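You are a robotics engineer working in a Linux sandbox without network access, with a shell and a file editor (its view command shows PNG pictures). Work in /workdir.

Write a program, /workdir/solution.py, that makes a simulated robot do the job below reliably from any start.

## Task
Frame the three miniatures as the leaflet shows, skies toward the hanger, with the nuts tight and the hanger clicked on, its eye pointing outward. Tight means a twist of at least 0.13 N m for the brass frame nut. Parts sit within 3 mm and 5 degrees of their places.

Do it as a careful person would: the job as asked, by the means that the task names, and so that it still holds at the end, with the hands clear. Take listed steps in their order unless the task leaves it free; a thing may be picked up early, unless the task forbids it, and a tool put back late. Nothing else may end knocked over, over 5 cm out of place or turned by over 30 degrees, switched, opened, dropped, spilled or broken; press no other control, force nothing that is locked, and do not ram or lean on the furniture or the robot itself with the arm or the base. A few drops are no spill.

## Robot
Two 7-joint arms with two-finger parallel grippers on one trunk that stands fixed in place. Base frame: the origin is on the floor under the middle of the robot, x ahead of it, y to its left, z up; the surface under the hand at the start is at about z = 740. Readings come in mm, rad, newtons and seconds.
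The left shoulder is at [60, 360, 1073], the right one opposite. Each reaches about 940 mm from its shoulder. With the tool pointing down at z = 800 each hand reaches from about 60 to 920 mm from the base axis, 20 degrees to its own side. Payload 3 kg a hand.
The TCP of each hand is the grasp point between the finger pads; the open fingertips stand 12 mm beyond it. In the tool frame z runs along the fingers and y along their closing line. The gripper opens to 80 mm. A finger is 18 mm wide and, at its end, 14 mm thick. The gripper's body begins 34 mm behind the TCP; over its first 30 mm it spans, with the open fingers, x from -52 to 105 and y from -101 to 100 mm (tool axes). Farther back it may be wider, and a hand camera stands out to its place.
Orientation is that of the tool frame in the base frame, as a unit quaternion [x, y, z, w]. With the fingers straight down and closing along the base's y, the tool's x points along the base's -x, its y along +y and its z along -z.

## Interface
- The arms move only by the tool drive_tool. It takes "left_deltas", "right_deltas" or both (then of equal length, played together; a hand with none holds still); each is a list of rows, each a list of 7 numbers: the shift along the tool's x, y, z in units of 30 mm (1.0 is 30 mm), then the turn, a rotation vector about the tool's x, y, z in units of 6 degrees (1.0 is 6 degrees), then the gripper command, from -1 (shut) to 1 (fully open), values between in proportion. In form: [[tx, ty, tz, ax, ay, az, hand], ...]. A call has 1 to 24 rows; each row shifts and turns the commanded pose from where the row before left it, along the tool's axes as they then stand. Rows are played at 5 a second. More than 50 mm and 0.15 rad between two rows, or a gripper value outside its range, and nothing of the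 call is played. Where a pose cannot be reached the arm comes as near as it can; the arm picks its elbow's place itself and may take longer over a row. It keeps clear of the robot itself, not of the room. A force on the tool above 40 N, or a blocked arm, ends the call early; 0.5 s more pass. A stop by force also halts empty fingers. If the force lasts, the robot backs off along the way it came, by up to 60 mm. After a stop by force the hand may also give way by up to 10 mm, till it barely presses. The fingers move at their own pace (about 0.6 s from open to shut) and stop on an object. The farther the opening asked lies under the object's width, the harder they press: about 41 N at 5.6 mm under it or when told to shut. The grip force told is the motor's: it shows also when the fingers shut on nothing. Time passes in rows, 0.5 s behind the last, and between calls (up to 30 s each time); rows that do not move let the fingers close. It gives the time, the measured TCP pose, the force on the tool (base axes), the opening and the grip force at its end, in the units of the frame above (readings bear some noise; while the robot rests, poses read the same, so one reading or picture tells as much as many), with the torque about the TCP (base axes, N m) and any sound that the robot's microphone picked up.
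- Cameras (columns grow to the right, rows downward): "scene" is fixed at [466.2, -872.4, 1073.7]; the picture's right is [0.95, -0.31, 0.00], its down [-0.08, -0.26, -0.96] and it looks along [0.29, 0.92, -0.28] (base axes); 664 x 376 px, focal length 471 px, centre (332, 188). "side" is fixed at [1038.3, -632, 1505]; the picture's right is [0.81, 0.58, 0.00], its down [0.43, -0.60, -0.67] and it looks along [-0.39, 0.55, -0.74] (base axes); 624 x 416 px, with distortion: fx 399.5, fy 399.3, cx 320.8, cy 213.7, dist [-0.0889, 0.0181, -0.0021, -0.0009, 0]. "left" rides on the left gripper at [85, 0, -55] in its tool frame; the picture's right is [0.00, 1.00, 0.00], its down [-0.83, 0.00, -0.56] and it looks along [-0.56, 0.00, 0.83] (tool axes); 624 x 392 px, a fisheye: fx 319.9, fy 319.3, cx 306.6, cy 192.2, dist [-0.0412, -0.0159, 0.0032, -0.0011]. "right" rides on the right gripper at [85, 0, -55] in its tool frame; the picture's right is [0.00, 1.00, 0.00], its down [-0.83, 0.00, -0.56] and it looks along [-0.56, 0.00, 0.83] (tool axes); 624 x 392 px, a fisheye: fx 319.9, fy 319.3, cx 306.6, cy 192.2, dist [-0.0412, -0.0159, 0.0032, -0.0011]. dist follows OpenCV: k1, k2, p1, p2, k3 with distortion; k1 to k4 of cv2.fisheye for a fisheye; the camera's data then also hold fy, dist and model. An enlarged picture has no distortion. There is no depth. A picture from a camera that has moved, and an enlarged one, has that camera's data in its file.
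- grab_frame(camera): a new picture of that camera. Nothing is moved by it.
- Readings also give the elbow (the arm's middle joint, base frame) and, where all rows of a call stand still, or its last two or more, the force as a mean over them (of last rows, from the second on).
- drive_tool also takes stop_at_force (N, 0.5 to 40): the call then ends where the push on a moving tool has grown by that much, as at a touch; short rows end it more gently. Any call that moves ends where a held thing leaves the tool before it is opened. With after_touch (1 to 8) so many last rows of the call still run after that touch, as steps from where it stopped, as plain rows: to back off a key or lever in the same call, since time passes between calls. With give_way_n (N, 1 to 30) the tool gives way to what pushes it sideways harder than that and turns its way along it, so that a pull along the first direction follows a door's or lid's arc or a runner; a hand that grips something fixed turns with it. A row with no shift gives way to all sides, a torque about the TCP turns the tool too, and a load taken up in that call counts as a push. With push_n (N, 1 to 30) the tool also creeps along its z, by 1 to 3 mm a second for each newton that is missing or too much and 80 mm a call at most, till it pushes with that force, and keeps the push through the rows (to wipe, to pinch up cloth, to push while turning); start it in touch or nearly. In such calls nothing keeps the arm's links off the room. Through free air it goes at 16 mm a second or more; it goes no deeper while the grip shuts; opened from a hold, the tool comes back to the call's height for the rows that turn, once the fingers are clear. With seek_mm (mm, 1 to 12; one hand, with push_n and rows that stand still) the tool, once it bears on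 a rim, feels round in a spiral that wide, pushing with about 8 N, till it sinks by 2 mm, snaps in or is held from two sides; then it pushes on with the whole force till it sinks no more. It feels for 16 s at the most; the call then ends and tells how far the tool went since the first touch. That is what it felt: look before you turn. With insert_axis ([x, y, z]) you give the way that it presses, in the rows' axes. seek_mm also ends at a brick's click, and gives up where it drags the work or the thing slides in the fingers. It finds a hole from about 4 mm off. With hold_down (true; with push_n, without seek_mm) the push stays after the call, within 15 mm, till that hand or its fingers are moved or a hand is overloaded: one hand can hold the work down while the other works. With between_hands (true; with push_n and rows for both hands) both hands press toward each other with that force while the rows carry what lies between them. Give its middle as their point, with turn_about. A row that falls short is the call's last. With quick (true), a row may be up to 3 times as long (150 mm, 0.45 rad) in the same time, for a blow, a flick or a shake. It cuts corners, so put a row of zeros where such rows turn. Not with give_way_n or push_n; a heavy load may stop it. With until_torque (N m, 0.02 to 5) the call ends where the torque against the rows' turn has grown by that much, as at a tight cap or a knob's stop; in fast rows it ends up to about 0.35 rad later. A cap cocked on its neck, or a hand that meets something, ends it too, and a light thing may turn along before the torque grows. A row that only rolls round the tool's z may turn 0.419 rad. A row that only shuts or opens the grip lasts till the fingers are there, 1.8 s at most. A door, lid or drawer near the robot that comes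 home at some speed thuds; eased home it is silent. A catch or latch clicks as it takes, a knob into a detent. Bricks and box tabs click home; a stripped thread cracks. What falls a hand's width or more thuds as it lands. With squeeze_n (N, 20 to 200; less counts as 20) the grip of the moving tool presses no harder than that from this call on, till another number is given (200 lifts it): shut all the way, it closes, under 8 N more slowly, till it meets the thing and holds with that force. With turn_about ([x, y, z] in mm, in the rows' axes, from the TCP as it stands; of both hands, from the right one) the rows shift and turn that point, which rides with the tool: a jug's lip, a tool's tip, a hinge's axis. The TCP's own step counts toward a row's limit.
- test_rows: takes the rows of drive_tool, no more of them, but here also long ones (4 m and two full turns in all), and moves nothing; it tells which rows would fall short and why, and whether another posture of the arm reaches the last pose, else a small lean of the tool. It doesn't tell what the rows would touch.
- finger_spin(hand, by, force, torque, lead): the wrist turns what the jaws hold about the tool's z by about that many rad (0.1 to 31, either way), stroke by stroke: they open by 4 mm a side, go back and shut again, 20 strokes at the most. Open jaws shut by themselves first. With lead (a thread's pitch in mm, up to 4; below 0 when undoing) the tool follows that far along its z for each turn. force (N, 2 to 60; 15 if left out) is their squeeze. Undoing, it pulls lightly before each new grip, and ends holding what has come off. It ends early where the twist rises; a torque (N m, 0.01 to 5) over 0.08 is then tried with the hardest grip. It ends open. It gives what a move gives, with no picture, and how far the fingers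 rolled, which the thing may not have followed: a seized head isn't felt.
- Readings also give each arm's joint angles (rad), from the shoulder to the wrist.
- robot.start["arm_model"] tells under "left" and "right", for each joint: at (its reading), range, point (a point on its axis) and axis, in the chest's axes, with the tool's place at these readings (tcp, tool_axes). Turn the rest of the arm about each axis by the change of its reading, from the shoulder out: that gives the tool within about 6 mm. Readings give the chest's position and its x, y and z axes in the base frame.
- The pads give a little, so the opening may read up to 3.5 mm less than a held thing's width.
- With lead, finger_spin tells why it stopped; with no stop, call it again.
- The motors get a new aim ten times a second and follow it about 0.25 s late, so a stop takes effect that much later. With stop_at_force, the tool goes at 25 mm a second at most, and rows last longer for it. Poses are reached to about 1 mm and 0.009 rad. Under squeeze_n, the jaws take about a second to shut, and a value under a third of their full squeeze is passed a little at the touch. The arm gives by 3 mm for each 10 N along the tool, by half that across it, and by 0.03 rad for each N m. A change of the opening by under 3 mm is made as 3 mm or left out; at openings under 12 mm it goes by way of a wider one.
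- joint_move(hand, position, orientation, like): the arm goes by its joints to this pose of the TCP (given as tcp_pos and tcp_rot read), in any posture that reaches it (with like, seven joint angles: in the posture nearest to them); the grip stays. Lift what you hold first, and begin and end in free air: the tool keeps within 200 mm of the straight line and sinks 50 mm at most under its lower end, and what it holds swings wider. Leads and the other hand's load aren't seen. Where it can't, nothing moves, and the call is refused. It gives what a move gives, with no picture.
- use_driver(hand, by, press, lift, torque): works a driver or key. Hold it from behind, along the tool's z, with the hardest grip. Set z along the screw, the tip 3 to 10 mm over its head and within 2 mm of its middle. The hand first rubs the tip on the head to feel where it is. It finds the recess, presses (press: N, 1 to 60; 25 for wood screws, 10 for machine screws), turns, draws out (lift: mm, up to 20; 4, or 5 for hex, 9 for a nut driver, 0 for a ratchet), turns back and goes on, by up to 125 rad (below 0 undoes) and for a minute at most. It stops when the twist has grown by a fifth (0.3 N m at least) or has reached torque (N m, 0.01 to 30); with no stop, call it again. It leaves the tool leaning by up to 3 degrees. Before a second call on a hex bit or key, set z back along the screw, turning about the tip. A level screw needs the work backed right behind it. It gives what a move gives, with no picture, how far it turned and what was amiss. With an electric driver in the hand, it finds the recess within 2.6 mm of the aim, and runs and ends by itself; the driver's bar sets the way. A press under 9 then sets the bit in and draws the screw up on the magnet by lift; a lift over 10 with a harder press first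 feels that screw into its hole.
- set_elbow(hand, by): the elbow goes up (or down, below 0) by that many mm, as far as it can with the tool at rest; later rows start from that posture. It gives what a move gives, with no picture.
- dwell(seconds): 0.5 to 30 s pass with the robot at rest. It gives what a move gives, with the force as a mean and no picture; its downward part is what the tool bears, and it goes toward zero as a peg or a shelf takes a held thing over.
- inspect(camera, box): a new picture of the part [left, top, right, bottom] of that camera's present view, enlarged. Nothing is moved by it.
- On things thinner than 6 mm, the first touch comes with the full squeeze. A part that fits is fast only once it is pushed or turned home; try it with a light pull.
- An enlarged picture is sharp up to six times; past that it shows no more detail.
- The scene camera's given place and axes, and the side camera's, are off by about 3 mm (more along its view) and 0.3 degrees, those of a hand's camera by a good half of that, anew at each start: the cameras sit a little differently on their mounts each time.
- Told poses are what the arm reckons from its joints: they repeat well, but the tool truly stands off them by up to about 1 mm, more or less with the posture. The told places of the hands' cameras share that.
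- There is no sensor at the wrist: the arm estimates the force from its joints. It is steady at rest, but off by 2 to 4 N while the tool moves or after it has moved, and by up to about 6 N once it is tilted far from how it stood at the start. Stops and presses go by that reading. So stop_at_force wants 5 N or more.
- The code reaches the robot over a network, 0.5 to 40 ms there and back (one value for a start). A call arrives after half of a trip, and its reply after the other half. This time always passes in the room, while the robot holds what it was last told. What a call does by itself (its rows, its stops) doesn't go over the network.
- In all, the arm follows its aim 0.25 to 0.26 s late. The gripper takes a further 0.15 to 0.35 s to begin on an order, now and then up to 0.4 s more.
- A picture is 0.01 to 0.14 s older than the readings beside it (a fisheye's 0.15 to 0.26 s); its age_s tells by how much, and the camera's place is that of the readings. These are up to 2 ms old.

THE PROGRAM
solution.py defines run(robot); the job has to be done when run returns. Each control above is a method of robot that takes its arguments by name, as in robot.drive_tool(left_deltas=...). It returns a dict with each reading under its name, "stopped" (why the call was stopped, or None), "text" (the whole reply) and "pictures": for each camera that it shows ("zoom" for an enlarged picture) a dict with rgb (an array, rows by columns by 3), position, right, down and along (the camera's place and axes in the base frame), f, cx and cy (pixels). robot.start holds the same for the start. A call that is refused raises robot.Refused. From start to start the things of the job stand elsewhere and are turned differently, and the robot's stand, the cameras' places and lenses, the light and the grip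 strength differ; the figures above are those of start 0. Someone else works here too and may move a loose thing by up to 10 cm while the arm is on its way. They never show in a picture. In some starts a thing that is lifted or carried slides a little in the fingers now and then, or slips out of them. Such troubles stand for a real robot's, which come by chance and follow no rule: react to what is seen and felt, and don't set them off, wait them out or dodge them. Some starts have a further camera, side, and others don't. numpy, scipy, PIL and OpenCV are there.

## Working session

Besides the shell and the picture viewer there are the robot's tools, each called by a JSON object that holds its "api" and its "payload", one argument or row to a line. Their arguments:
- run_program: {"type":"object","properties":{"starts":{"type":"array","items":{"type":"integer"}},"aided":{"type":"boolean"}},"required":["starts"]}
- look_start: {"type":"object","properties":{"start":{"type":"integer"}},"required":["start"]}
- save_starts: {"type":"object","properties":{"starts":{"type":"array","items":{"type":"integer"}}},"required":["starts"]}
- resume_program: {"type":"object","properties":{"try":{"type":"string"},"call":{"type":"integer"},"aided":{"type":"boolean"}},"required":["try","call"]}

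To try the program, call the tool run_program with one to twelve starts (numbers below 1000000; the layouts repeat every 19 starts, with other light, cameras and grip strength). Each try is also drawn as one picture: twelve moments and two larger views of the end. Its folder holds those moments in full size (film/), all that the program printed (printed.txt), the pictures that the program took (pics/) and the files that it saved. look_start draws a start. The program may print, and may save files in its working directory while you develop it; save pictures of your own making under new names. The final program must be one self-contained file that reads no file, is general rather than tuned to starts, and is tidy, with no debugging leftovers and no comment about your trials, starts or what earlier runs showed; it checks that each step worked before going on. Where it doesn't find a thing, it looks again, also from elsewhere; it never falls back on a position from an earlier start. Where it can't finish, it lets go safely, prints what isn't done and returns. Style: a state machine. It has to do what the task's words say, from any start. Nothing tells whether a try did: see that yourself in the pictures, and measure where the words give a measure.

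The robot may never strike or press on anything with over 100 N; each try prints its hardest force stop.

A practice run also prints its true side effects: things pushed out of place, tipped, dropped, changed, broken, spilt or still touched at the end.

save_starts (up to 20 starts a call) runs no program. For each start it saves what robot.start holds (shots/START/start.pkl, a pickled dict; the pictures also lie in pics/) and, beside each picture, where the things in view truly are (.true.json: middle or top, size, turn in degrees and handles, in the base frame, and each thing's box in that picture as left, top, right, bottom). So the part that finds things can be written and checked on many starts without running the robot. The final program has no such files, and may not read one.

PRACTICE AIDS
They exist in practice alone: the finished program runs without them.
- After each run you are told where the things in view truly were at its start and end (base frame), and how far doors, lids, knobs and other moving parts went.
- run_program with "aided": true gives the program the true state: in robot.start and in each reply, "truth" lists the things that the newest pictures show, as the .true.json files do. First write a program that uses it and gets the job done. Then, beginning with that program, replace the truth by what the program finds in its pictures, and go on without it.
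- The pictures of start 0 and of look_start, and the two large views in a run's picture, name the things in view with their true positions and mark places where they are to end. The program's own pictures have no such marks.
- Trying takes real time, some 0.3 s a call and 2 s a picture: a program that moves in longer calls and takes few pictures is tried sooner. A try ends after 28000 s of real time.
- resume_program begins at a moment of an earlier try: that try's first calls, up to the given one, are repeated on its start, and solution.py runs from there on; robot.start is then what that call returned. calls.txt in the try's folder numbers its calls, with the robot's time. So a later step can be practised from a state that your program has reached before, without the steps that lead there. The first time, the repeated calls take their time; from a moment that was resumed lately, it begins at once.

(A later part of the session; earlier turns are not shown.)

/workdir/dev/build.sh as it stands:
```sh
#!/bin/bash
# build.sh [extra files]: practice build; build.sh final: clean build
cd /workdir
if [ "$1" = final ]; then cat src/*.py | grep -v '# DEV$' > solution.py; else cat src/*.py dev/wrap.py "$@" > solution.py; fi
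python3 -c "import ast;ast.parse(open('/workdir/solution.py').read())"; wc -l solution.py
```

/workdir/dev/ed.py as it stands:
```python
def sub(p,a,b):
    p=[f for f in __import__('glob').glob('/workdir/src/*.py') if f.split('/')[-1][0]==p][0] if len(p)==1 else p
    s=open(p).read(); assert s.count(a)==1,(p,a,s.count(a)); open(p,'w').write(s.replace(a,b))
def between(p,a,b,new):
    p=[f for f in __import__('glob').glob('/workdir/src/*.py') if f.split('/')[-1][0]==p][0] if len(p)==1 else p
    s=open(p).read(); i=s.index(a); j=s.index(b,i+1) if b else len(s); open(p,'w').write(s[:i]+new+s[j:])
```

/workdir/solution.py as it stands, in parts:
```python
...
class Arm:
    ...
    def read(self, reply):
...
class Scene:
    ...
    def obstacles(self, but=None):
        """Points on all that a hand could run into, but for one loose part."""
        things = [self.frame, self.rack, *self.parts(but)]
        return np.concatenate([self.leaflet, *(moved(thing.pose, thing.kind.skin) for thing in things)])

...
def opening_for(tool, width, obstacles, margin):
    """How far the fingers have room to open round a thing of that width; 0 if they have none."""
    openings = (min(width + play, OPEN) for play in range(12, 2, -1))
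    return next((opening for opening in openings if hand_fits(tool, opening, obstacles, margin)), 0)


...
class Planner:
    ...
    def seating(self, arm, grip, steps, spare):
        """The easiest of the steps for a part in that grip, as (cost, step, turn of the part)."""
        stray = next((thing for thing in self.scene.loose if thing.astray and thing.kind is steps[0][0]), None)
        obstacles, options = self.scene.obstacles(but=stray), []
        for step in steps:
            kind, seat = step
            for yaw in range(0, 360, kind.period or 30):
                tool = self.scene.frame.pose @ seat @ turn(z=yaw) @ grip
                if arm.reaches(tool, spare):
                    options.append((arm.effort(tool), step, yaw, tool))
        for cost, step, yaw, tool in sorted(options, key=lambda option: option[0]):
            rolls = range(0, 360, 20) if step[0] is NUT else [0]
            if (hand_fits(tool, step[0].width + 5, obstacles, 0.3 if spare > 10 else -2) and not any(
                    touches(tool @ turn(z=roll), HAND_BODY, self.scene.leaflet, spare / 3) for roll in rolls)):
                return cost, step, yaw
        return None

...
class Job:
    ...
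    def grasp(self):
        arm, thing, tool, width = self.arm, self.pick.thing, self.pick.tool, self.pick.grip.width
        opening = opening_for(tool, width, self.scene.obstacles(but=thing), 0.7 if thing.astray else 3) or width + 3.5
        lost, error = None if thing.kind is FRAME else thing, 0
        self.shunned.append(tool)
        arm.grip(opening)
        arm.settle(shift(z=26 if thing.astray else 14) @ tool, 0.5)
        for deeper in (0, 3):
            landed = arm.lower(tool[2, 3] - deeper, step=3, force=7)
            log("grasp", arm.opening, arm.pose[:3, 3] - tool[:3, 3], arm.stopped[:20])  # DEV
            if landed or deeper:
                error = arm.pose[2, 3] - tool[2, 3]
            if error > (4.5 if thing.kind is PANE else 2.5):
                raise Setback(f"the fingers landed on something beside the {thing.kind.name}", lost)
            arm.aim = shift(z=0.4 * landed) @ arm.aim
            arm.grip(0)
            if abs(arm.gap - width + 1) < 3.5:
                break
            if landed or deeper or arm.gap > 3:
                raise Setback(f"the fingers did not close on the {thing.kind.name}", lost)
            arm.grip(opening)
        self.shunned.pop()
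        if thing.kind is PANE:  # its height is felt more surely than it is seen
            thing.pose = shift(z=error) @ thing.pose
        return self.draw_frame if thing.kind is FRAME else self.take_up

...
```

```bash
cd /workdir; cat src/c_fitting.py
```

```text
# ------------------------------------------------------------------ pictures

def fisheye_pixels(rays, lens):
    """Where rays, given in the camera's axes, fall in a fisheye picture."""
    sideways = np.hypot(rays[..., 0], rays[..., 1]) + 1e-9
    angle = np.arctan2(sideways, rays[..., 2])
    radius = angle * np.polyval([*lens["dist"][::-1], 1.0], np.minimum(angle, 1.2) ** 2)
    flat = rays[..., :2] * (radius / sideways)[..., None]
    return flat * (lens["f"], lens["fy"]) + (lens["cx"], lens["cy"])


def camera_pose(picture):
    pose = np.eye(4)
    pose[:3] = np.c_[picture["right"], picture["down"], picture["along"], picture["position"]]
    return pose


def sample(image, pixels):
    """The image's values at a two-dimensional array of pixel positions."""
    return cv2.remap(image, pixels.astype(np.float32), None, cv2.INTER_LINEAR,
                     borderMode=cv2.BORDER_REPLICATE)


def tint_of(rgb):
    """Red and blue against green, which light and shade leave much the same, then the brightness."""
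    return np.log(rgb + 8.0) @ np.float32([[1, 0, 0], [-1, -1, 0.3], [0, 1, 0]])


class View:
    """A picture with its camera, and the things known to stand in its way as (pose, boxes)."""

    def __init__(self, picture, pose, blockers=(), table_tint=None):
        self.picture, self.pose, self.blockers, self.table_tint = picture, pose, list(blockers), table_tint
        self.eye = pose[:3, 3]
        self.image = cv2.GaussianBlur(picture["rgb"].astype(np.float32), (0, 0), 0.8)
        self.size = np.array(self.image.shape[1::-1])
        self.slopes = [cv2.Sobel(self.image, -1, *order, scale=1 / 8) for order in ((1, 0), (0, 1))]

    def project(self, points):
        rays, lens = moved(inverse(self.pose), points), self.picture
        if lens.get("model") == "fisheye":
            return fisheye_pixels(rays, lens) - 0.5
        flat = rays[..., :2] / np.maximum(rays[..., 2:], 1e-3)
        return flat * lens["f"] + (lens["cx"] - 0.5, lens["cy"] - 0.5)

    def scale_at(self, point):
        """Pixels to a mm."""
        return self.picture["f"] / np.linalg.norm(point - self.eye)

    def colours(self, points):
        return sample(self.image, self.project(points)[None])[0]

    def shows(self, points):
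        pixels = self.project(points)
        seen = ((pixels > 3) & (pixels < self.size - 4)).all(axis=1)
        rays = points - self.eye
        seen &= rays @ self.pose[:3, 2] > 0.58 * np.linalg.norm(rays, axis=1)
        for pose, solids in self.blockers:
            seen[seen] = ~hidden(points[seen], self.eye, pose, solids, 0.0)
        return seen


# ------------------------------------------------------------------ fitting edges

@dataclass
class Fit:
    pose: np.ndarray
    support: float     # the share of the visible edges that the picture bears out
    marks: np.ndarray  # the pixel and the normal of each edge point that it bears out


def nudge(step):
    return shift(*step[:3]) @ turn(*step[3:])


def facing(shape, eye):
    """Which of a shape's edge points can be seen from an eye given in its own axes."""
    sight = (eye - shape.points)[:, :2]
    seen = np.abs((sight * shape.outward).sum(axis=1)) <= np.sin(np.radians(5)) * np.hypot(*sight.T)
    seen[seen] = ~hidden(shape.points[seen], eye, np.eye(4), shape.solids, -0.02)
    return seen


def balanced(normals):
    """Weights for edge points, such that edges count alike whichever way they run."""
    inertia = normals.T @ normals + 0.1 * np.eye(normals.shape[1])
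    return (normals @ np.linalg.inv(inertia) * normals).sum(axis=1) / 2


def visible_edges(view, shape, pose):
    seen = facing(shape, moved(inverse(pose), view.eye))
    seen[seen] = view.shows(moved(pose, shape.points[seen]))
    return seen


def edge_geometry(view, shape, pose, chosen):
    """Pixels and normals of edge points, and how the pixels move with a nudge of the pose."""
    points = shape.points[chosen]
    pixels = view.project(moved(pose, points))
    along = view.project(moved(pose, points + 0.1 * shape.tangents[chosen])) - pixels
    normals = along[:, ::-1] * (1, -1) / (np.linalg.norm(along, axis=1, keepdims=True) + 1e-9)
    motion = [(view.project(moved(pose @ nudge(step), points)) - pixels) * 100 for step in np.eye(6) / 100]
    return pixels, normals, np.stack(motion, axis=-1)


def edge_offsets(view, pixels, normals, reach):
    """How far along each normal the likeliest edge lies, and how sure that edge is (0 to 1)."""
    steps = np.arange(-reach - 1, reach + 1.1, 0.5)
    line = pixels[:, None] + steps[:, None] * normals[:, None]
    tangents = normals[:, ::-1] * (1, -1)
    slopes = [np.mean([sample(slope, line + aside * tangents[:, None]) for aside in (-3, -1, 1, 3)], axis=0)
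              for slope in view.slopes]
    strength, slant = (np.linalg.norm(np.einsum("kpsc,pk->psc", slopes, way), axis=2) for way in (normals, tangents))
    before, peak, after = strength[:, :-2], strength[:, 1:-1], strength[:, 2:]
    merit = np.sqrt(peak) * np.exp(-0.5 * (steps[1:-1] / reach) ** 2) * ((peak >= before) & (peak > after))
    rows, best = np.arange(len(pixels)), merit.argmax(axis=1)
    before, peak, after = before[rows, best], peak[rows, best], after[rows, best]
    between = 0.25 * (after - before) / np.maximum(2 * peak - before - after, 1e-6)
    sure = np.clip((peak - 1.7 * slant[rows, best + 1] - 0.2) / 1.2, 0, 1) * (merit[rows, best] > 0)
    return steps[best + 1] + np.clip(between, -0.5, 0.5), sure


def search_poses(view, shape, pose, spans, count):
    """The poses, within the spans of a nudge, whose edges lie best on those of the picture."""
    chosen = np.flatnonzero(visible_edges(view, shape, pose))
    if len(chosen) < 8:
        return [pose]
    pixels, normals, motion = edge_geometry(view, shape, pose, chosen[::1 + len(chosen) // 200])
    travel = np.sqrt((motion ** 2).sum(axis=1).mean(axis=0)) * spans
    pitch = 1.5
    while np.prod(2 * np.round(travel / pitch) + 1) > 8000:
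        pitch *= 1.15
    counts = np.round(travel / pitch).astype(int)
    axes = [np.arange(-n, n + 1) * span / max(n, 1) for n, span in zip(counts, spans)]
    steps = np.stack(np.meshgrid(*axes, indexing="ij"), axis=-1).reshape(-1, 6)
    at = (pixels + np.tensordot(steps, motion, (1, 2))).astype(np.float32)
    slope = sum(sample(cv2.GaussianBlur(view.slopes[k], (0, 0), pitch / 2), at)
                * normals[:, k, None].astype(np.float32) for k in (0, 1))
    strength = np.linalg.norm(slope, axis=2)
    remoteness = ((steps / np.maximum(spans, 1e-6)) ** 2).sum(axis=1)
    score = (strength / (strength + 2.5)).mean(axis=1) - 0.01 * remoteness
    found = []
    for _ in range(count):
        best = np.argmax(score)
        found.append(pose @ nudge(steps[best]))
        score[np.abs(at[:, ::8] - at[best, ::8]).max(axis=(1, 2)) < 3 * pitch] = -1
    return found


def fit_pose(view, shape, pose, freedom, reach=3.5):
    """Pull the shape's edges onto those of the picture; freedom is how far each of the six
    coordinates of a nudge is expected to be off."""
    stiffness = np.diag(1 / np.maximum(freedom, 1e-3) ** 2)
    step = np.zeros(6)
    for within in (reach, reach, 0.6 * reach, 2.0, 2.0):
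        now = pose @ nudge(step)
        chosen = visible_edges(view, shape, now)
        if chosen.sum() < 8:
            return Fit(pose, 0.0, np.zeros((0, 4)))
        pixels, normals, motion = edge_geometry(view, shape, now, chosen)
        offsets, sure = edge_offsets(view, pixels, normals, within)
        effect = np.einsum("pk,pkj->pj", normals, motion)
        change = np.zeros(6)
        for tolerance in np.linspace(1.5 * within, 0.6 * within, 5):
            misses = offsets - effect @ change
            weights = sure * np.clip(1 - (misses / tolerance) ** 2, 0, 1) ** 2
            information = effect.T @ (effect * weights[:, None]) + stiffness
            change = np.linalg.solve(information, effect.T @ (weights * offsets) - stiffness @ step)
        step = step + change
    borne_out = sure * (np.abs(offsets - effect @ change) < 0.9)
    return Fit(pose @ nudge(step), float(balanced(normals) @ borne_out), np.c_[pixels, normals][borne_out > 0.5])


def find_pose(view, shape, guess, spans, freedom):
    """The best fit at the guess or within the spans round it."""
    best = fit_pose(view, shape, guess, freedom)
    for rough in search_poses(view, shape, guess, np.array(spans, float), 4):
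        if best.support > 0.93:
            break
        for fine in search_poses(view, shape, rough, np.divide(spans, 4), 2):
            fit = fit_pose(view, shape, fine, freedom)
            if fit.support > best.support + 0.02:
                best = fit
    return best
```

```bash
cd /workdir; cat src/d_finding.py
```

```text
# ------------------------------------------------------------------ finding things

HEADINGS = 12  # the ways in which an edge may run in a picture


@dataclass(eq=False)
class Thing:
    kind: Kind
    pose: np.ndarray
    eye: np.ndarray = None  # where it was seen from, if its distance from there is uncertain
    astray: bool = False    # whether it fell or was pushed there

    @property
    def middle(self):
        return moved(self.pose, self.kind.shape.bounds(0).mean(axis=0))


def some_of(weights, count):
    """So many indices, evenly spread according to the weights."""
    return np.searchsorted(np.cumsum(weights), (np.arange(count) + 0.5) * np.sum(weights) / count)


def haze_of(view, rgb):
    """How a pane changes the colours that are seen through it."""
    red, blue, brightness = view.table_tint
    glass = np.exp(brightness / 0.3 + np.array([red + 0.22, 0.17, blue + 0.28]))
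    return np.sqrt(0.62 * rgb ** 2 + 0.38 * np.float32(glass) ** 2) - rgb


def agreement(seen, expected, glare=1):
    """1 where a change of colour is as expected, or up to glare times as stark; -1 where it is the opposite."""
    expected = expected * np.clip(np.abs(seen).sum(axis=-1) / (np.abs(expected).sum(axis=-1) + 1), 1, glare)[..., None]
    return 2 * (seen * expected).sum(axis=-1) / ((seen * seen + expected * expected).sum(axis=-1) + 10)


def note_table_tints(views):
    """Find the table's tint in each view of one camera; its hue is the commonest one."""
    points = grid(np.arange(450, 900, 6.0), np.arange(-450, 650, 6.0), TABLE).reshape(-1, 3)
    tints = [tint_of(view.colours(points[view.shows(points)])) for view in views]
    counts, *bins = np.histogram2d(*np.concatenate(tints)[:, :2].T, bins=100, range=[(-1, 1)] * 2)
    peak = np.unravel_index(cv2.GaussianBlur(counts, (0, 0), 2).argmax(), counts.shape)
    hue = [bins[k][peak[k]] + 0.01 for k in (0, 1)]
    for view, tint in zip(views, tints):
        misses = np.hypot(*(tint[:, :2] - hue).T)
        view.table_tint = np.median(tint[misses < misses.min() + 0.08], axis=0)


class TopView:
    """The table as seen from straight above, each part of it from the nearest view."""
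    PITCH = 1.5
    points = grid(np.arange(250, 1080, PITCH), np.arange(-720, 870, PITCH), TABLE + 14)

    def __init__(self, views):
        self.views = views
        size = self.points.shape[:2]
        self.source, nearest = np.full(size, -1), np.full(size, 550.0)
        self.tints, self.edges, self.haze = (np.zeros((*size, depth), np.float32) for depth in (3, 2, 2))
        for index, view in enumerate(views):
            pixels = view.project(self.points)
            margin = np.minimum(pixels, view.size - pixels).min(axis=2)
            distance = np.linalg.norm(self.points[..., :2] - view.eye[:2], axis=2) + 5 * np.maximum(0, 50 - margin)
            best = distance < nearest
            best[best] = view.shows(self.points[best])
            rgb = sample(view.image, pixels)
            nearest[best], self.source[best] = distance[best], index
            self.tints[best] = tint_of(cv2.blur(rgb, (3, 3))[best]) - view.table_tint
            self.edges[best], self.haze[best] = (layer[best] for layer in self.edge_fields(view, rgb))
        bare = (np.linalg.norm(self.tints[..., :2], axis=2) < 0.13) & (self.source >= 0)
        self.bare = cv2.morphologyEx(np.uint8(bare), cv2.MORPH_OPEN, np.ones((7, 7)))
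        between = np.maximum.accumulate(self.bare) & np.maximum.accumulate(self.bare[::-1])[::-1]
        self.on_table = (cv2.dilate(between, np.ones((21, 1))) > 0) & (self.source >= 0) & (self.points[..., 0] < 1020)

    @classmethod
    def cells(cls, points):
        cells = np.round((points - cls.points[0, 0])[:, :2] / cls.PITCH)
        return tuple(np.clip(cells, 0, np.subtract(cls.points.shape[:2], 1)).T.astype(np.int32))

    @staticmethod
    def edge_fields(view, rgb):
        """Edges as vectors about 1 long: all of them, at twice the angle at which they run, and
        those that glass would make, running with the glass to their left."""
        dx, dy = (cv2.Sobel(rgb, -1, *order, scale=1 / 8) for order in ((0, 1), (1, 0)))
        haze = haze_of(view, rgb) / 3
        hazy = np.dstack([(dy * haze).sum(axis=2), -(dx * haze).sum(axis=2)])
        hazy *= 2 / (dx * dx + dy * dy + haze * haze + 0.5).sum(axis=2, keepdims=True)
        dx, dy = dx / (rgb + 20), dy / (rgb + 20)
        doubled = np.dstack([(dy * dy - dx * dx).sum(axis=2), -2 * (dx * dy).sum(axis=2)])
        return doubled / (dx * dx + dy * dy + 0.02 ** 2).sum(axis=2, keepdims=True), hazy

    def matches(self, kind):
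        """The places where the outline and the colours of that kind of thing show, the clearest first."""
        shape, stride = kind.shape, 1 if kind.radius < 60 else 2
        pitch, count = self.PITCH * stride, 50 * stride
        on_top = some_of((shape.tangents[:, 2] == 0) & (shape.points[:, 2] > 1)
                         & ~hidden(shape.points, (0, 0, 1e5), np.eye(4), shape.solids, -0.2), count)
        marks = [*(point for point, _ in kind.swatches), *shape.points[on_top]]
        edges, fold = (self.haze, 1) if kind is PANE else (self.edges, 2)
        edges = 100 * cv2.GaussianBlur(edges, (0, 0), 0.7 * stride)[::stride, ::stride]
        border, (rows, columns, _) = int(kind.radius / pitch) + 2, edges.shape
        layers = [np.pad(np.int16(edges @ (np.cos(angle), np.sin(angle))), border)
                  for angle in np.radians(np.arange(0, 360, 10 * fold))]
        colours = [np.pad(np.int16(40 * count / len(kind.swatches) * cv2.blur(likeness, (3, 3))), border)
                   for likeness in likenesses(self.tints[::stride, ::stride], kind)]
        best, best_yaw = np.zeros((rows, columns), np.int16), np.zeros((rows, columns))
        for yaw in np.arange(0, max(kind.period, 1), np.degrees(1.7 * pitch / kind.radius)):
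            cells = np.round(moved(turn(z=yaw), marks)[:, :2] / pitch).astype(int) + border
            headings = np.degrees(np.arctan2(shape.tangents[on_top, 1], shape.tangents[on_top, 0])) + yaw
            score = np.zeros_like(best)
            for (row, column), layer in zip(cells, colours + [layers[round(h / 10) % len(layers)] for h in headings]):
                score += layer[row:row + rows, column:column + columns]
            best_yaw[score > best] = yaw
            best = np.maximum(best, score)
        points, source, on_table = (a[::stride, ::stride] for a in (self.points, self.source, self.on_table))
        peaks = (best == cv2.dilate(best, np.ones((9, 9)))) & (best > 25 * count) & on_table
        for cell in sorted(map(tuple, np.argwhere(peaks)), key=lambda cell: -best[cell]):
            view = self.views[source[cell]]
            pose = lying(*points[cell], best_yaw[cell]) @ shift(z=-shape.points[on_top, 2].max())
            yield view, at_height(pose, view.eye, max(pose[2, 3], TABLE))

    def sightings(self, kind, count, known, doubted):
        """What may be things of that kind, as (merit, thing); it goes on till so many are sure."""
        found = []
        for view, guess in itertools.islice(self.matches(kind), 100):
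            sure = [thing for merit, thing in found if merit > 0.88]
            if len(sure) >= count or len(found) > count + 12:
                break
            if unlikeness(view, kind, guess) > 1.5 or is_known(kind, guess, [*known, *sure]):
                continue
            freedom = (3, 3, kind.radius / 20, 0, 0, kind.swing)
            fit = find_pose(view, kind.shape, guess, (3, 3, 0, 0, 0, kind.swing), freedom)
            thing = Thing(kind, fit.pose, view.eye)
            alone = self.bare[self.cells(moved(fit.pose, corners(kind.shape.bounds(5))))].mean() ** 3
            merit = fit.support - 0.4 * unlikeness(view, kind, fit.pose) ** 2 + 0.2 * alone
            found.append((merit - 0.3 * count_near(thing, doubted), thing))
        return found

    def find(self, wanted, known=(), doubted=()):
        """The likeliest things of the wanted kinds, other than the known ones."""
        found, sightings = [], []
        for kind in dict.fromkeys(wanted):
            sightings += self.sightings(kind, wanted.count(kind), known, doubted)
        for merit, thing in sorted(sightings, key=lambda sighting: -sighting[0]):
            is_missing = sum(other.kind is thing.kind for other in found) < wanted.count(thing.kind)
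            if merit > 0.2 and is_missing and not is_known(thing.kind, thing.pose, [*known, *found]):
                found.append(thing)
                thing.merit = merit  # DEV
        return found

    def rack_under(self, flats):
        """The rack, on which the flat parts lie three by three."""
        middle = np.median([thing.middle for thing in flats], axis=0)
        guess = lying(*middle[:2], TABLE, np.median([wrapped(yaw_of(thing.pose), 180) for thing in flats]))
        view = self.views[self.source[self.cells(middle[None])][0]]
        fit = find_pose(view, RACK.shape, guess, (12, 12, 0, 0, 0, 4), (5, 5, 0.1, 0, 0, 1))
        log("rack", fit.support, fit.pose[:3, 3], yaw_of(fit.pose), (fit.pose - guess)[:2, 3], yaw_of(guess))  # DEV
        return Thing(RACK, fit.pose)


def count_near(thing, others):
    return sum(other.kind is thing.kind and apart(other.pose, thing.pose) < 15 for other in others)


def at_height(pose, eye, z):
    """The pose, slid to that height along the line of sight."""
    ray = pose[:3, 3] - eye
    return shift(*ray * (z - pose[2, 3]) / ray[2]) @ pose


def is_known(kind, pose, things):
    """Whether one of the things lies in that place, and might be mistaken for that kind."""
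    for thing in things:
        offset = np.abs(inverse(thing.pose) @ pose)[:2, 3]
        if thing.kind is kind or (kind, thing.kind) == (BAR, RAIL):
            if (offset < 0.8 * thing.kind.shape.bounds(0)[1, :2]).all():
                return True
        elif abs(thing.kind.radius - kind.radius) < 20 and offset.max() < 10:
            return True
    return False


def is_among(thing, others):
    """Whether a thing is only another sighting of one of the others."""
    for other in others:
        surveyed = other.eye is not None
        if other.kind is thing.kind or (surveyed and other.kind in FLATS and thing.kind in FLATS):
            offset = np.abs(other.middle - thing.middle) @ (1, 1, 0.3)
            askew = np.linalg.norm(np.cross(other.pose[:3, 0], thing.pose[:3, 0])) * bool(thing.kind.period)
            if offset + askew * thing.kind.radius < (15 if surveyed or thing.kind not in FLATS else 5):
                return True
    return False


def tint_miss(seen, tint):
    return np.linalg.norm(seen[..., :len(tint)] - tint, axis=-1) / (0.07 + 0.3 * np.hypot(*tint[:2]))


def likenesses(tints, kind):
    """For each of the kind's swatches, how much the tints look like it."""
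    return [np.exp(-0.5 * tint_miss(tints, tint) ** 2) for _, tint in kind.swatches]


def haziness(view, pose):
    """The share of a pane's rim across which the colours change as glass changes them."""
    rim, inward = PANE.shape.points, np.cross((0, 0, 1), PANE.shape.tangents) * (1.2 + 2 / view.scale_at(pose[:3, 3]))
    inside, outside = (view.colours(moved(pose, rim + step)) for step in (inward, -inward))
    seen, expected, shown = inside - outside, haze_of(view, outside), view.shows(moved(pose, rim - inward))
    hazy = (agreement(seen, expected) > 0.5) & (np.ptp(seen - expected, axis=1) < 18)
    return (hazy & shown).sum() / (shown.sum() + 1)


def paleness(view, pose):
    """How even the colours are on a pane's face, at the least and mostly; glass lets no stark contrast through."""
    face = grid(np.arange(-36, 36, 0.7), np.arange(-24, 24, 0.7), 3.0)
    rgb, near = sample(view.image, view.project(moved(pose, face))) + 5, np.ones((7, 7))
    return np.percentile(cv2.erode(rgb.min(axis=2), near) / cv2.dilate(rgb.max(axis=2), near), (1.5, 50))


def is_glazed(view, seat):
    """Whether a pane lies in a pocket: its edges hardly show there, but it pales the miniature."""
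    return view.shows(moved(seat, 0.9 * PANE.skin + (0, 0, 1))).mean() > 0.95 and paleness(view, seat)[0] > 0.33


def unlikeness(view, kind, pose):
    """How far the colours at that pose are from those of that kind; under 1 they agree."""
    if kind is PANE:
        least, usual = paleness(view, pose)
        return max(0, 0.8 - haziness(view, pose)) + max(0, 0.8 - usual) + 14 * max(0, 0.42 - least)
    patch = grid(*[np.linspace(-0.1, 0.1, 5) * min(kind.radius, 35)] * 2, 0.0).reshape(-1, 3)
    patches = [(moved(pose, patch + point), tint) for point, tint in kind.swatches]
    return np.mean([tint_miss(np.median(tint_of(view.colours(points)), axis=0) - view.table_tint, tint)
                    for points, tint in patches if view.shows(points).mean() > 0.5] or 1)


def heading_of(dx, dy, count=HEADINGS):
    return np.rint(np.arctan2(dy, dx) * (HEADINGS / np.pi)).astype(int) % count


class Backdrop:
    """What the known things account for: the room that they fill, and their edges in a view."""

    def __init__(self, view, things, leaflet):
        self.view, self.things = view, things
        points = np.concatenate([moved(thing.pose, thing.kind.skin) for thing in things])
        self.tops = np.maximum(self.relief(points), RACK_TOP)
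        self.floor = cv2.erode(self.relief(np.r_[points, leaflet]), np.ones((15, 15)))

    @staticmethod
    def relief(points):
        heights = np.full(TopView.points.shape[:2], TABLE)
        np.maximum.at(heights, TopView.cells(points), points[:, 2])
        return cv2.dilate(heights, np.ones((9, 9)))

    def edges(self):
        """For each heading, the pixels where a known edge runs that way."""
        view, edges = self.view, np.zeros((HEADINGS, *self.view.size[::-1]), np.uint8)
        for thing in self.things:
            spans = np.multiply((7, 7, 0, 0, 0, thing.kind.swing), 0.3 if thing.eye is None else 1)
            fit = find_pose(view, thing.kind.shape, thing.pose, spans, (2, 2, 2, 0.5, 0.5, thing.kind.swing))
            scale = view.scale_at(thing.middle)
            for u, v, across, along in fit.marks if fit.support > 0.5 else ():
                ends = [np.int32((u + way * along + 0.5, v - way * across + 0.5)) for way in (-2 * scale, 2 * scale)]
                for heading in heading_of(along, -across) + np.array([-1, 0, 1]):
                    cv2.line(edges[heading % HEADINGS], *ends, 1, max(4, int(1.3 * scale)))
        return edges

    def merit(self, kind, fit):
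        """The fit's merit, less what speaks against it: it sinks into things, floats, or has no edges of its own."""
        points = moved(fit.pose, kind.skin)
        cells, leeway = TopView.cells(points), 2 + 2 / self.view.scale_at(points[0]) + 40 / kind.radius
        misplaced = max(np.percentile(self.floor[cells] - points[:, 2], 98), (points[:, 2] - self.tops[cells]).min())
        u, v, across, along = fit.marks.T
        known = self.edges[heading_of(along, -across), np.int32(v + 0.5), np.int32(u + 0.5)].sum() / (len(u) + 1)
        borrowed = max(0, known - 0.45) + (0.4 - haziness(self.view, fit.pose) if kind is PANE else 0)
        self.last = misplaced - leeway, haziness(self.view, fit.pose) if kind is PANE else known  # DEV
        return merit_of(self.view, kind, fit) - 0.04 * max(0, misplaced - leeway) - 0.35 * borrowed


class Search:
    """Looks for a thing that may lie anyhow: poses are drawn at random, and the likeliest are
    bettered in small steps until their edges lie on those of the picture."""
    POINTS = 36

    def __init__(self, backdrop, kind, centre, radius):
        self.backdrop, self.view, self.kind, self.centre, self.radius = backdrop, backdrop.view, kind, centre, radius
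        self.random = np.random.default_rng(0)
        self.tops = cv2.dilate(backdrop.tops, np.ones((int(kind.radius),) * 2))
        shape, (low, high) = kind.shape, kind.shape.bounds(0)
        self.middle, self.half = (low + high) / 2, (high - low) / 2
        self.sights = Rotation.random(150, 0).apply((0, 0, 1))
        chosen = []
        for sight in self.sights:
            seen = facing(shape, self.middle + 300 * sight)
            chosen.append(some_of(balanced(np.cross(shape.tangents, sight) * seen[:, None]), self.POINTS))
        patches = np.reshape([point for point, _ in kind.swatches], (-1, 3))
        self.points = np.float32([(np.r_[shape.points[some], patches] - self.middle).T for some in chosen])
        self.tangents = np.float32([shape.tangents[some].T for some in chosen])

    def edge_distances(self, length):
        """For each heading, how far the pixels are from an edge of that length that runs that way: from
        any such edge, and from one that no known thing accounts for. A pane's edges run round it."""
        x, y = np.meshgrid(*[np.arange(-length // 2, length // 2 + 1)] * 2)
        image, haze, strengths, hazes = self.view.image, haze_of(self.view, self.view.image), [], []
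        for angle in np.arange(HEADINGS) * np.pi / HEADINGS:
            cos, sin = np.float32([np.cos(angle), np.sin(angle)])
            line = np.exp(-(x * sin - y * cos) ** 2 - (x * x + y * y) * 4 / length ** 2)
            slope = cv2.filter2D(self.view.slopes[0] * sin - self.view.slopes[1] * cos, -1, line / line.sum())
            strengths.append(np.linalg.norm(slope / (image + 20), axis=2))
            hazes.append(agreement(3.5 * slope, haze, glare=3))
        edges, known = strengths > 0.75 * cv2.dilate(np.max(strengths, axis=0), np.ones((3, 3))), self.backdrop.edges
        if self.kind is PANE:
            edges, known = np.concatenate([edges & (np.multiply(hazes, side) > 0.6) for side in (1, -1)]), np.r_[known, known]
        else:
            edges &= np.greater(strengths, 0.02)
        return np.minimum([[cv2.distanceTransform(np.uint8(layer), cv2.DIST_L2, 3) for layer in layers]
                           for layers in (~edges, ~edges | known)], 999)

    def scores(self, nearness, likeness, turns, places):
        """How well the poses, given in the camera's axes, lie on the maps of edges and colours."""
        lens, (width, height) = self.view.picture, self.view.size
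        turns, places = np.float32(turns), np.float32(places)
        sights = (np.einsum("nij,ni->nj", turns, -places) @ np.float32(self.sights.T)).argmax(axis=1)
        points = turns @ self.points[sights] + places[..., None]
        (x, y, z), (dx, dy, dz) = points.swapaxes(0, 1), (turns @ self.tangents[sights]).swapaxes(0, 1)
        x, y, count = x / z, y / z, self.POINTS
        headings = heading_of(dx - x[:, :count] * dz, dy - y[:, :count] * dz, len(nearness))
        columns = np.clip(x * lens["f"] + lens["cx"], 0, width - 1).astype(int)
        rows = np.clip(y * lens["f"] + lens["cy"], 0, height - 1).astype(int)
        edges = nearness[headings, rows[:, :count], columns[:, :count]].mean(axis=1)
        colours = sum(like[rows[:, k], columns[:, k]] / len(likeness) for k, like in enumerate(likeness, count))
        return edges + 0.4 * colours - self.doubts(turns, places, points[..., ::6])

    def doubts(self, turns, places, points):
        """How much speaks against poses: that they sink into things, float, or are seen edge on."""
        up, faces = self.view.pose[2, :3], self.half.min() / self.half
        points, middles = moved(self.view.pose, points.swapaxes(1, 2).reshape(-1, 3)), moved(self.view.pose, places)
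        sunk = (self.backdrop.floor[TopView.cells(points)] - points[:, 2]).reshape(len(turns), -1).max(axis=1)
        lowest = middles[:, 2] - np.abs(up @ turns) @ self.half
        misplaced = np.max([sunk, TABLE - lowest, lowest - self.tops[TopView.cells(middles)]], axis=0)
        area = np.abs(np.einsum("nij,ni->nj", turns, places)) @ faces / np.linalg.norm(places, axis=1)
        return 0.03 * np.maximum(0, misplaced - 4) + (area < 0.45)

    def draw(self, count):
        """Random poses on the table or on what lies there, in the camera's axes."""
        shares = self.random.uniform(-1, 1, (count, 6))
        shares[:, 1:4] *= self.random.choice([0, 0.5, 1, 1], (count, 3))
        turns = Rotation.from_euler("ZYX", shares[:, :3] * (180, *self.kind.tumble[::-1]), degrees=True).as_matrix()
        places = self.centre + self.radius * shares[:, :2:-1]
        floor, tops = (heights[TopView.cells(places)] for heights in (self.backdrop.floor, self.tops))
        places[:, 2] = np.maximum(floor + self.half.min(), TABLE + np.abs(turns[:, 2]) @ self.half)
        places[:, 2] += np.minimum(tops - floor, 25) * np.abs(shares[:, 3])
        back = inverse(self.view.pose)
        return back[:3, :3] @ turns, moved(back, places)

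    def vary(self, turns, places, step):
        levers = np.maximum(np.sqrt(self.half @ self.half - self.half ** 2), 15)
        turned = Rotation.from_rotvec(self.random.normal(size=places.shape) * step / levers).as_matrix()
        depth = self.random.normal(size=(len(places), 1)) * step * min(0.006, 0.4 / self.kind.radius)
        return turns @ turned, places * (1 + depth) + self.random.normal(size=places.shape) * step / 2

    def poses(self):
        """The likeliest poses within the radius of the centre, with their scores."""
        scale, coarse = self.view.scale_at(self.centre), min(5, self.kind.radius / 5)
        distances = self.edge_distances(2 * int(scale * coarse))
        colours = likenesses(tint_of(self.view.image) - self.view.table_tint, self.kind)
        turns, places = self.draw(int(np.clip(600 * (self.radius / coarse) ** 2, 8e4, 8e5)))
        for blur, count in zip(np.geomspace(coarse, 0.7, 4), (1500, 500, 150, 40)):
            anywhere, unknown = np.exp(-0.5 * (distances / np.float32(blur * scale)) ** 2)
            nearness = np.float32([near - 0.5 * cv2.blur(near, (int(8 * blur * scale),) * 2)
                                   for near in np.maximum(0.5 * anywhere, unknown)])
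            nearness[:, [0, -1]] = nearness[..., [0, -1]] = 0.1
            maps = nearness, [cv2.blur(like, (int(blur * scale) + 1,) * 2) for like in colours]
            scores = np.concatenate([self.scores(*maps, turns[k:k + 5000], places[k:k + 5000])
                                     for k in range(0, len(turns), 5000)])
            best = self.distinct(turns, places, scores)[:count]
            turns, places, scores = turns[best], places[best], scores[best]
            for step in np.geomspace(blur, blur / 4, 60):
                new_turns, new_places = self.vary(turns, places, step)
                new_scores = self.scores(*maps, new_turns, new_places)
                better = new_scores > scores
                turns[better], places[better] = new_turns[better], new_places[better]
                scores[better] = new_scores[better]
        for index in self.distinct(turns, places, scores):
            pose = shift(*places[index])
            pose[:3, :3] = turns[index]
            yield self.view.pose @ pose @ shift(*-self.middle), scores[index]

    def distinct(self, turns, places, scores):
        """The indices of the poses from the best down, less those that are much like a better one."""
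        order = np.argsort(-scores)[:20000]
        cells = np.c_[20 * places[order, :2] / places[order, 2:], turns[order, :, 2]] * 21 / np.sqrt(self.radius)
        return order[np.sort(np.unique(np.rint(cells), axis=0, return_index=True)[1])]


def merit_of(view, kind, fit):
    """How well edges and colours bear out a fit; 1 at the most."""
    shown = view.shows(moved(fit.pose, kind.shape.points)).mean()
    return fit.support * min(1, 0.35 + shown) - 0.25 * max(0, unlikeness(view, kind, fit.pose) - 0.7)


def sightings(backdrop, kind, centre, radius, guesses=()):
    """Things that lie as guessed, or anyhow within the radius of the centre, as (merit, pose), the likeliest first."""
    found = []
    for pose, score in [*Search(backdrop, kind, centre, radius).poses(), *((guess, 0.5) for guess in guesses)]:
        fit = fit_pose(backdrop.view, kind.shape, pose, (2, 2, 2, 4, 4, kind.swing))
        found.append((score, backdrop.merit(kind, fit), fit.pose))
    return [sighting[1:] for sighting in sorted(found, key=lambda sighting: -sum(sighting[:2]))]


def examine(backdrop, thing):
    """How surely a close view shows the thing, and its pose; it may lie on something, or lean on it."""
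    view, kind = backdrop.view, thing.kind
    eye = view.eye if thing.eye is None else thing.eye

    def guesses():
        spans = (7, 7, 5, 0, 0, 1.2 * kind.swing)
        yield from ((thing.pose @ turn(z=yaw), spans) for yaw in range(0, 360, 45 if kind is HANGER else 360))
        yield from ((at_height(thing.pose, eye, z), spans) for z in (TABLE + 2, RACK_TOP))
        yield from ((pose, (2, 2, 5, 0, 0, 0)) for _, pose in sightings(backdrop, kind, thing.middle, 25)[:6])

    best, pose = 0, thing.pose
    for guess, spans in guesses():
        fit = find_pose(view, kind.shape, guess, spans, (3, 3, 2, 3, 3, kind.swing))
        merit = merit_of(view, kind, fit)
        if thing.astray or merit < kind.sure:
            merit = backdrop.merit(kind, fit)
        if merit > best + 0.03 and not is_among(Thing(kind, fit.pose), backdrop.things):
            best, pose = merit, fit.pose
        if best > kind.sure + 0.1 * thing.astray:
            break
    log("examine", kind.name, best, (inverse(thing.pose) @ pose)[:3, 3], pose[:3, 3], tip_of(pose))  # DEV
    if kind.radius * np.radians(tip_of(pose)) < 1.2:
        pose = fit_pose(view, kind.shape, levelled(pose), (1, 1, 1, 0, 0, kind.swing)).pose
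    alike = [pose @ turn(z=yaw) for yaw in range(0, 360, kind.period or 1)]
    return best, min(alike, key=lambda pose: np.linalg.norm(pose - thing.pose))
```

```bash
cd /workdir; cat > /tmp/e1.py <<'EOF'
exec(open('dev/ed.py').read())
sub('f','''        stray = next((thing for thing in self.scene.loose if thing.astray and thing.kind is steps[0][0]), None)
''','''        kinds = [kind for kind, _ in steps]
        stray = next((thing for thing in self.scene.loose if thing.astray and thing.kind in kinds), None)
''')
sub('g','''        opening = opening_for(tool, width, self.scene.obstacles(but=thing), 0.7 if thing.astray else 3) or width + 3.5
''','''        margin = 0.7 if thing.astray else 3
        opening = opening_for(tool, width, self.scene.obstacles(but=thing), margin) or width + 3.5
''')
sub('d','''            edges, known = np.concatenate([edges & (np.multiply(hazes, side) > 0.6) for side in (1, -1)]), np.r_[known, known]
''','''            edges = np.concatenate([edges & (np.multiply(hazes, side) > 0.6) for side in (1, -1)])
            known = np.r_[known, known]
''')
EOF
python3 /tmp/e1.py; dev/build.sh final; awk 'length>120{print FILENAME": "FNR": "length}' solution.py; grep -n "DEV\|log(\|checkpoint\|\.last\b\|\.merit =" solution.py; head -20 solution.py; cat dev/ins.py; ls runs 2>/dev/null | tail -3; ls | head -50
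```

```text
2021 solution.py
378:    return np.log(rgb + 8.0) @ np.float32([[1, 0, 0], [-1, -1, 0.3], [0, 1, 0]])
import contextlib
import copy
import functools
import itertools
from collections import Counter
from dataclasses import dataclass, replace

import cv2
import numpy as np
from scipy.ndimage import grey_closing
from scipy.spatial.transform import Rotation


# ------------------------------------------------------------------ geometry
# A pose is a 4 x 4 matrix. Lengths are in mm, angles in degrees.

def shift(x=0.0, y=0.0, z=0.0):
    pose = np.eye(4)
    pose[:3, 3] = x, y, z
    return pose
import glob,re,sys,numpy as np,collections
D=[];M=collections.Counter();N=collections.Counter()
for f in sorted(sum((glob.glob(f'runs/{a}_*/log.txt') for a in sys.argv[1:]),[])):
    Ls=open(f).read().split('\n'); row=[]
    for i,l in enumerate(Ls):
        if l.startswith('   rim'): rim=float(l.split()[1])
        if l.startswith('   insert pane'):
            z=[float(x) for x in re.search(r'\[(.*?)\]',l)[1].split()]; row.append(f'{rim:.1f}/{rim-z[2]:.1f}'+('' if 'release' in Ls[i+1] else '*')); D.append(rim-z[2])
        if l.startswith('   insert') and int([x for x in Ls[:i] if x[0].isdigit()][-1].split()[0])<560:
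            k=l.split()[1]; N[k]+=1; M[k]+= Ls[i+1].split()[1] not in('release','tighten')
    print(f[5:16],' '.join(row[:12]))
print(np.histogram(D,np.arange(-.5,4,.25))[0]); print({k:(M[k],N[k]) for k in N})
021_start5
021_start7
021_start9
dev
pics
runs
shots
solution.py
src
start0
```

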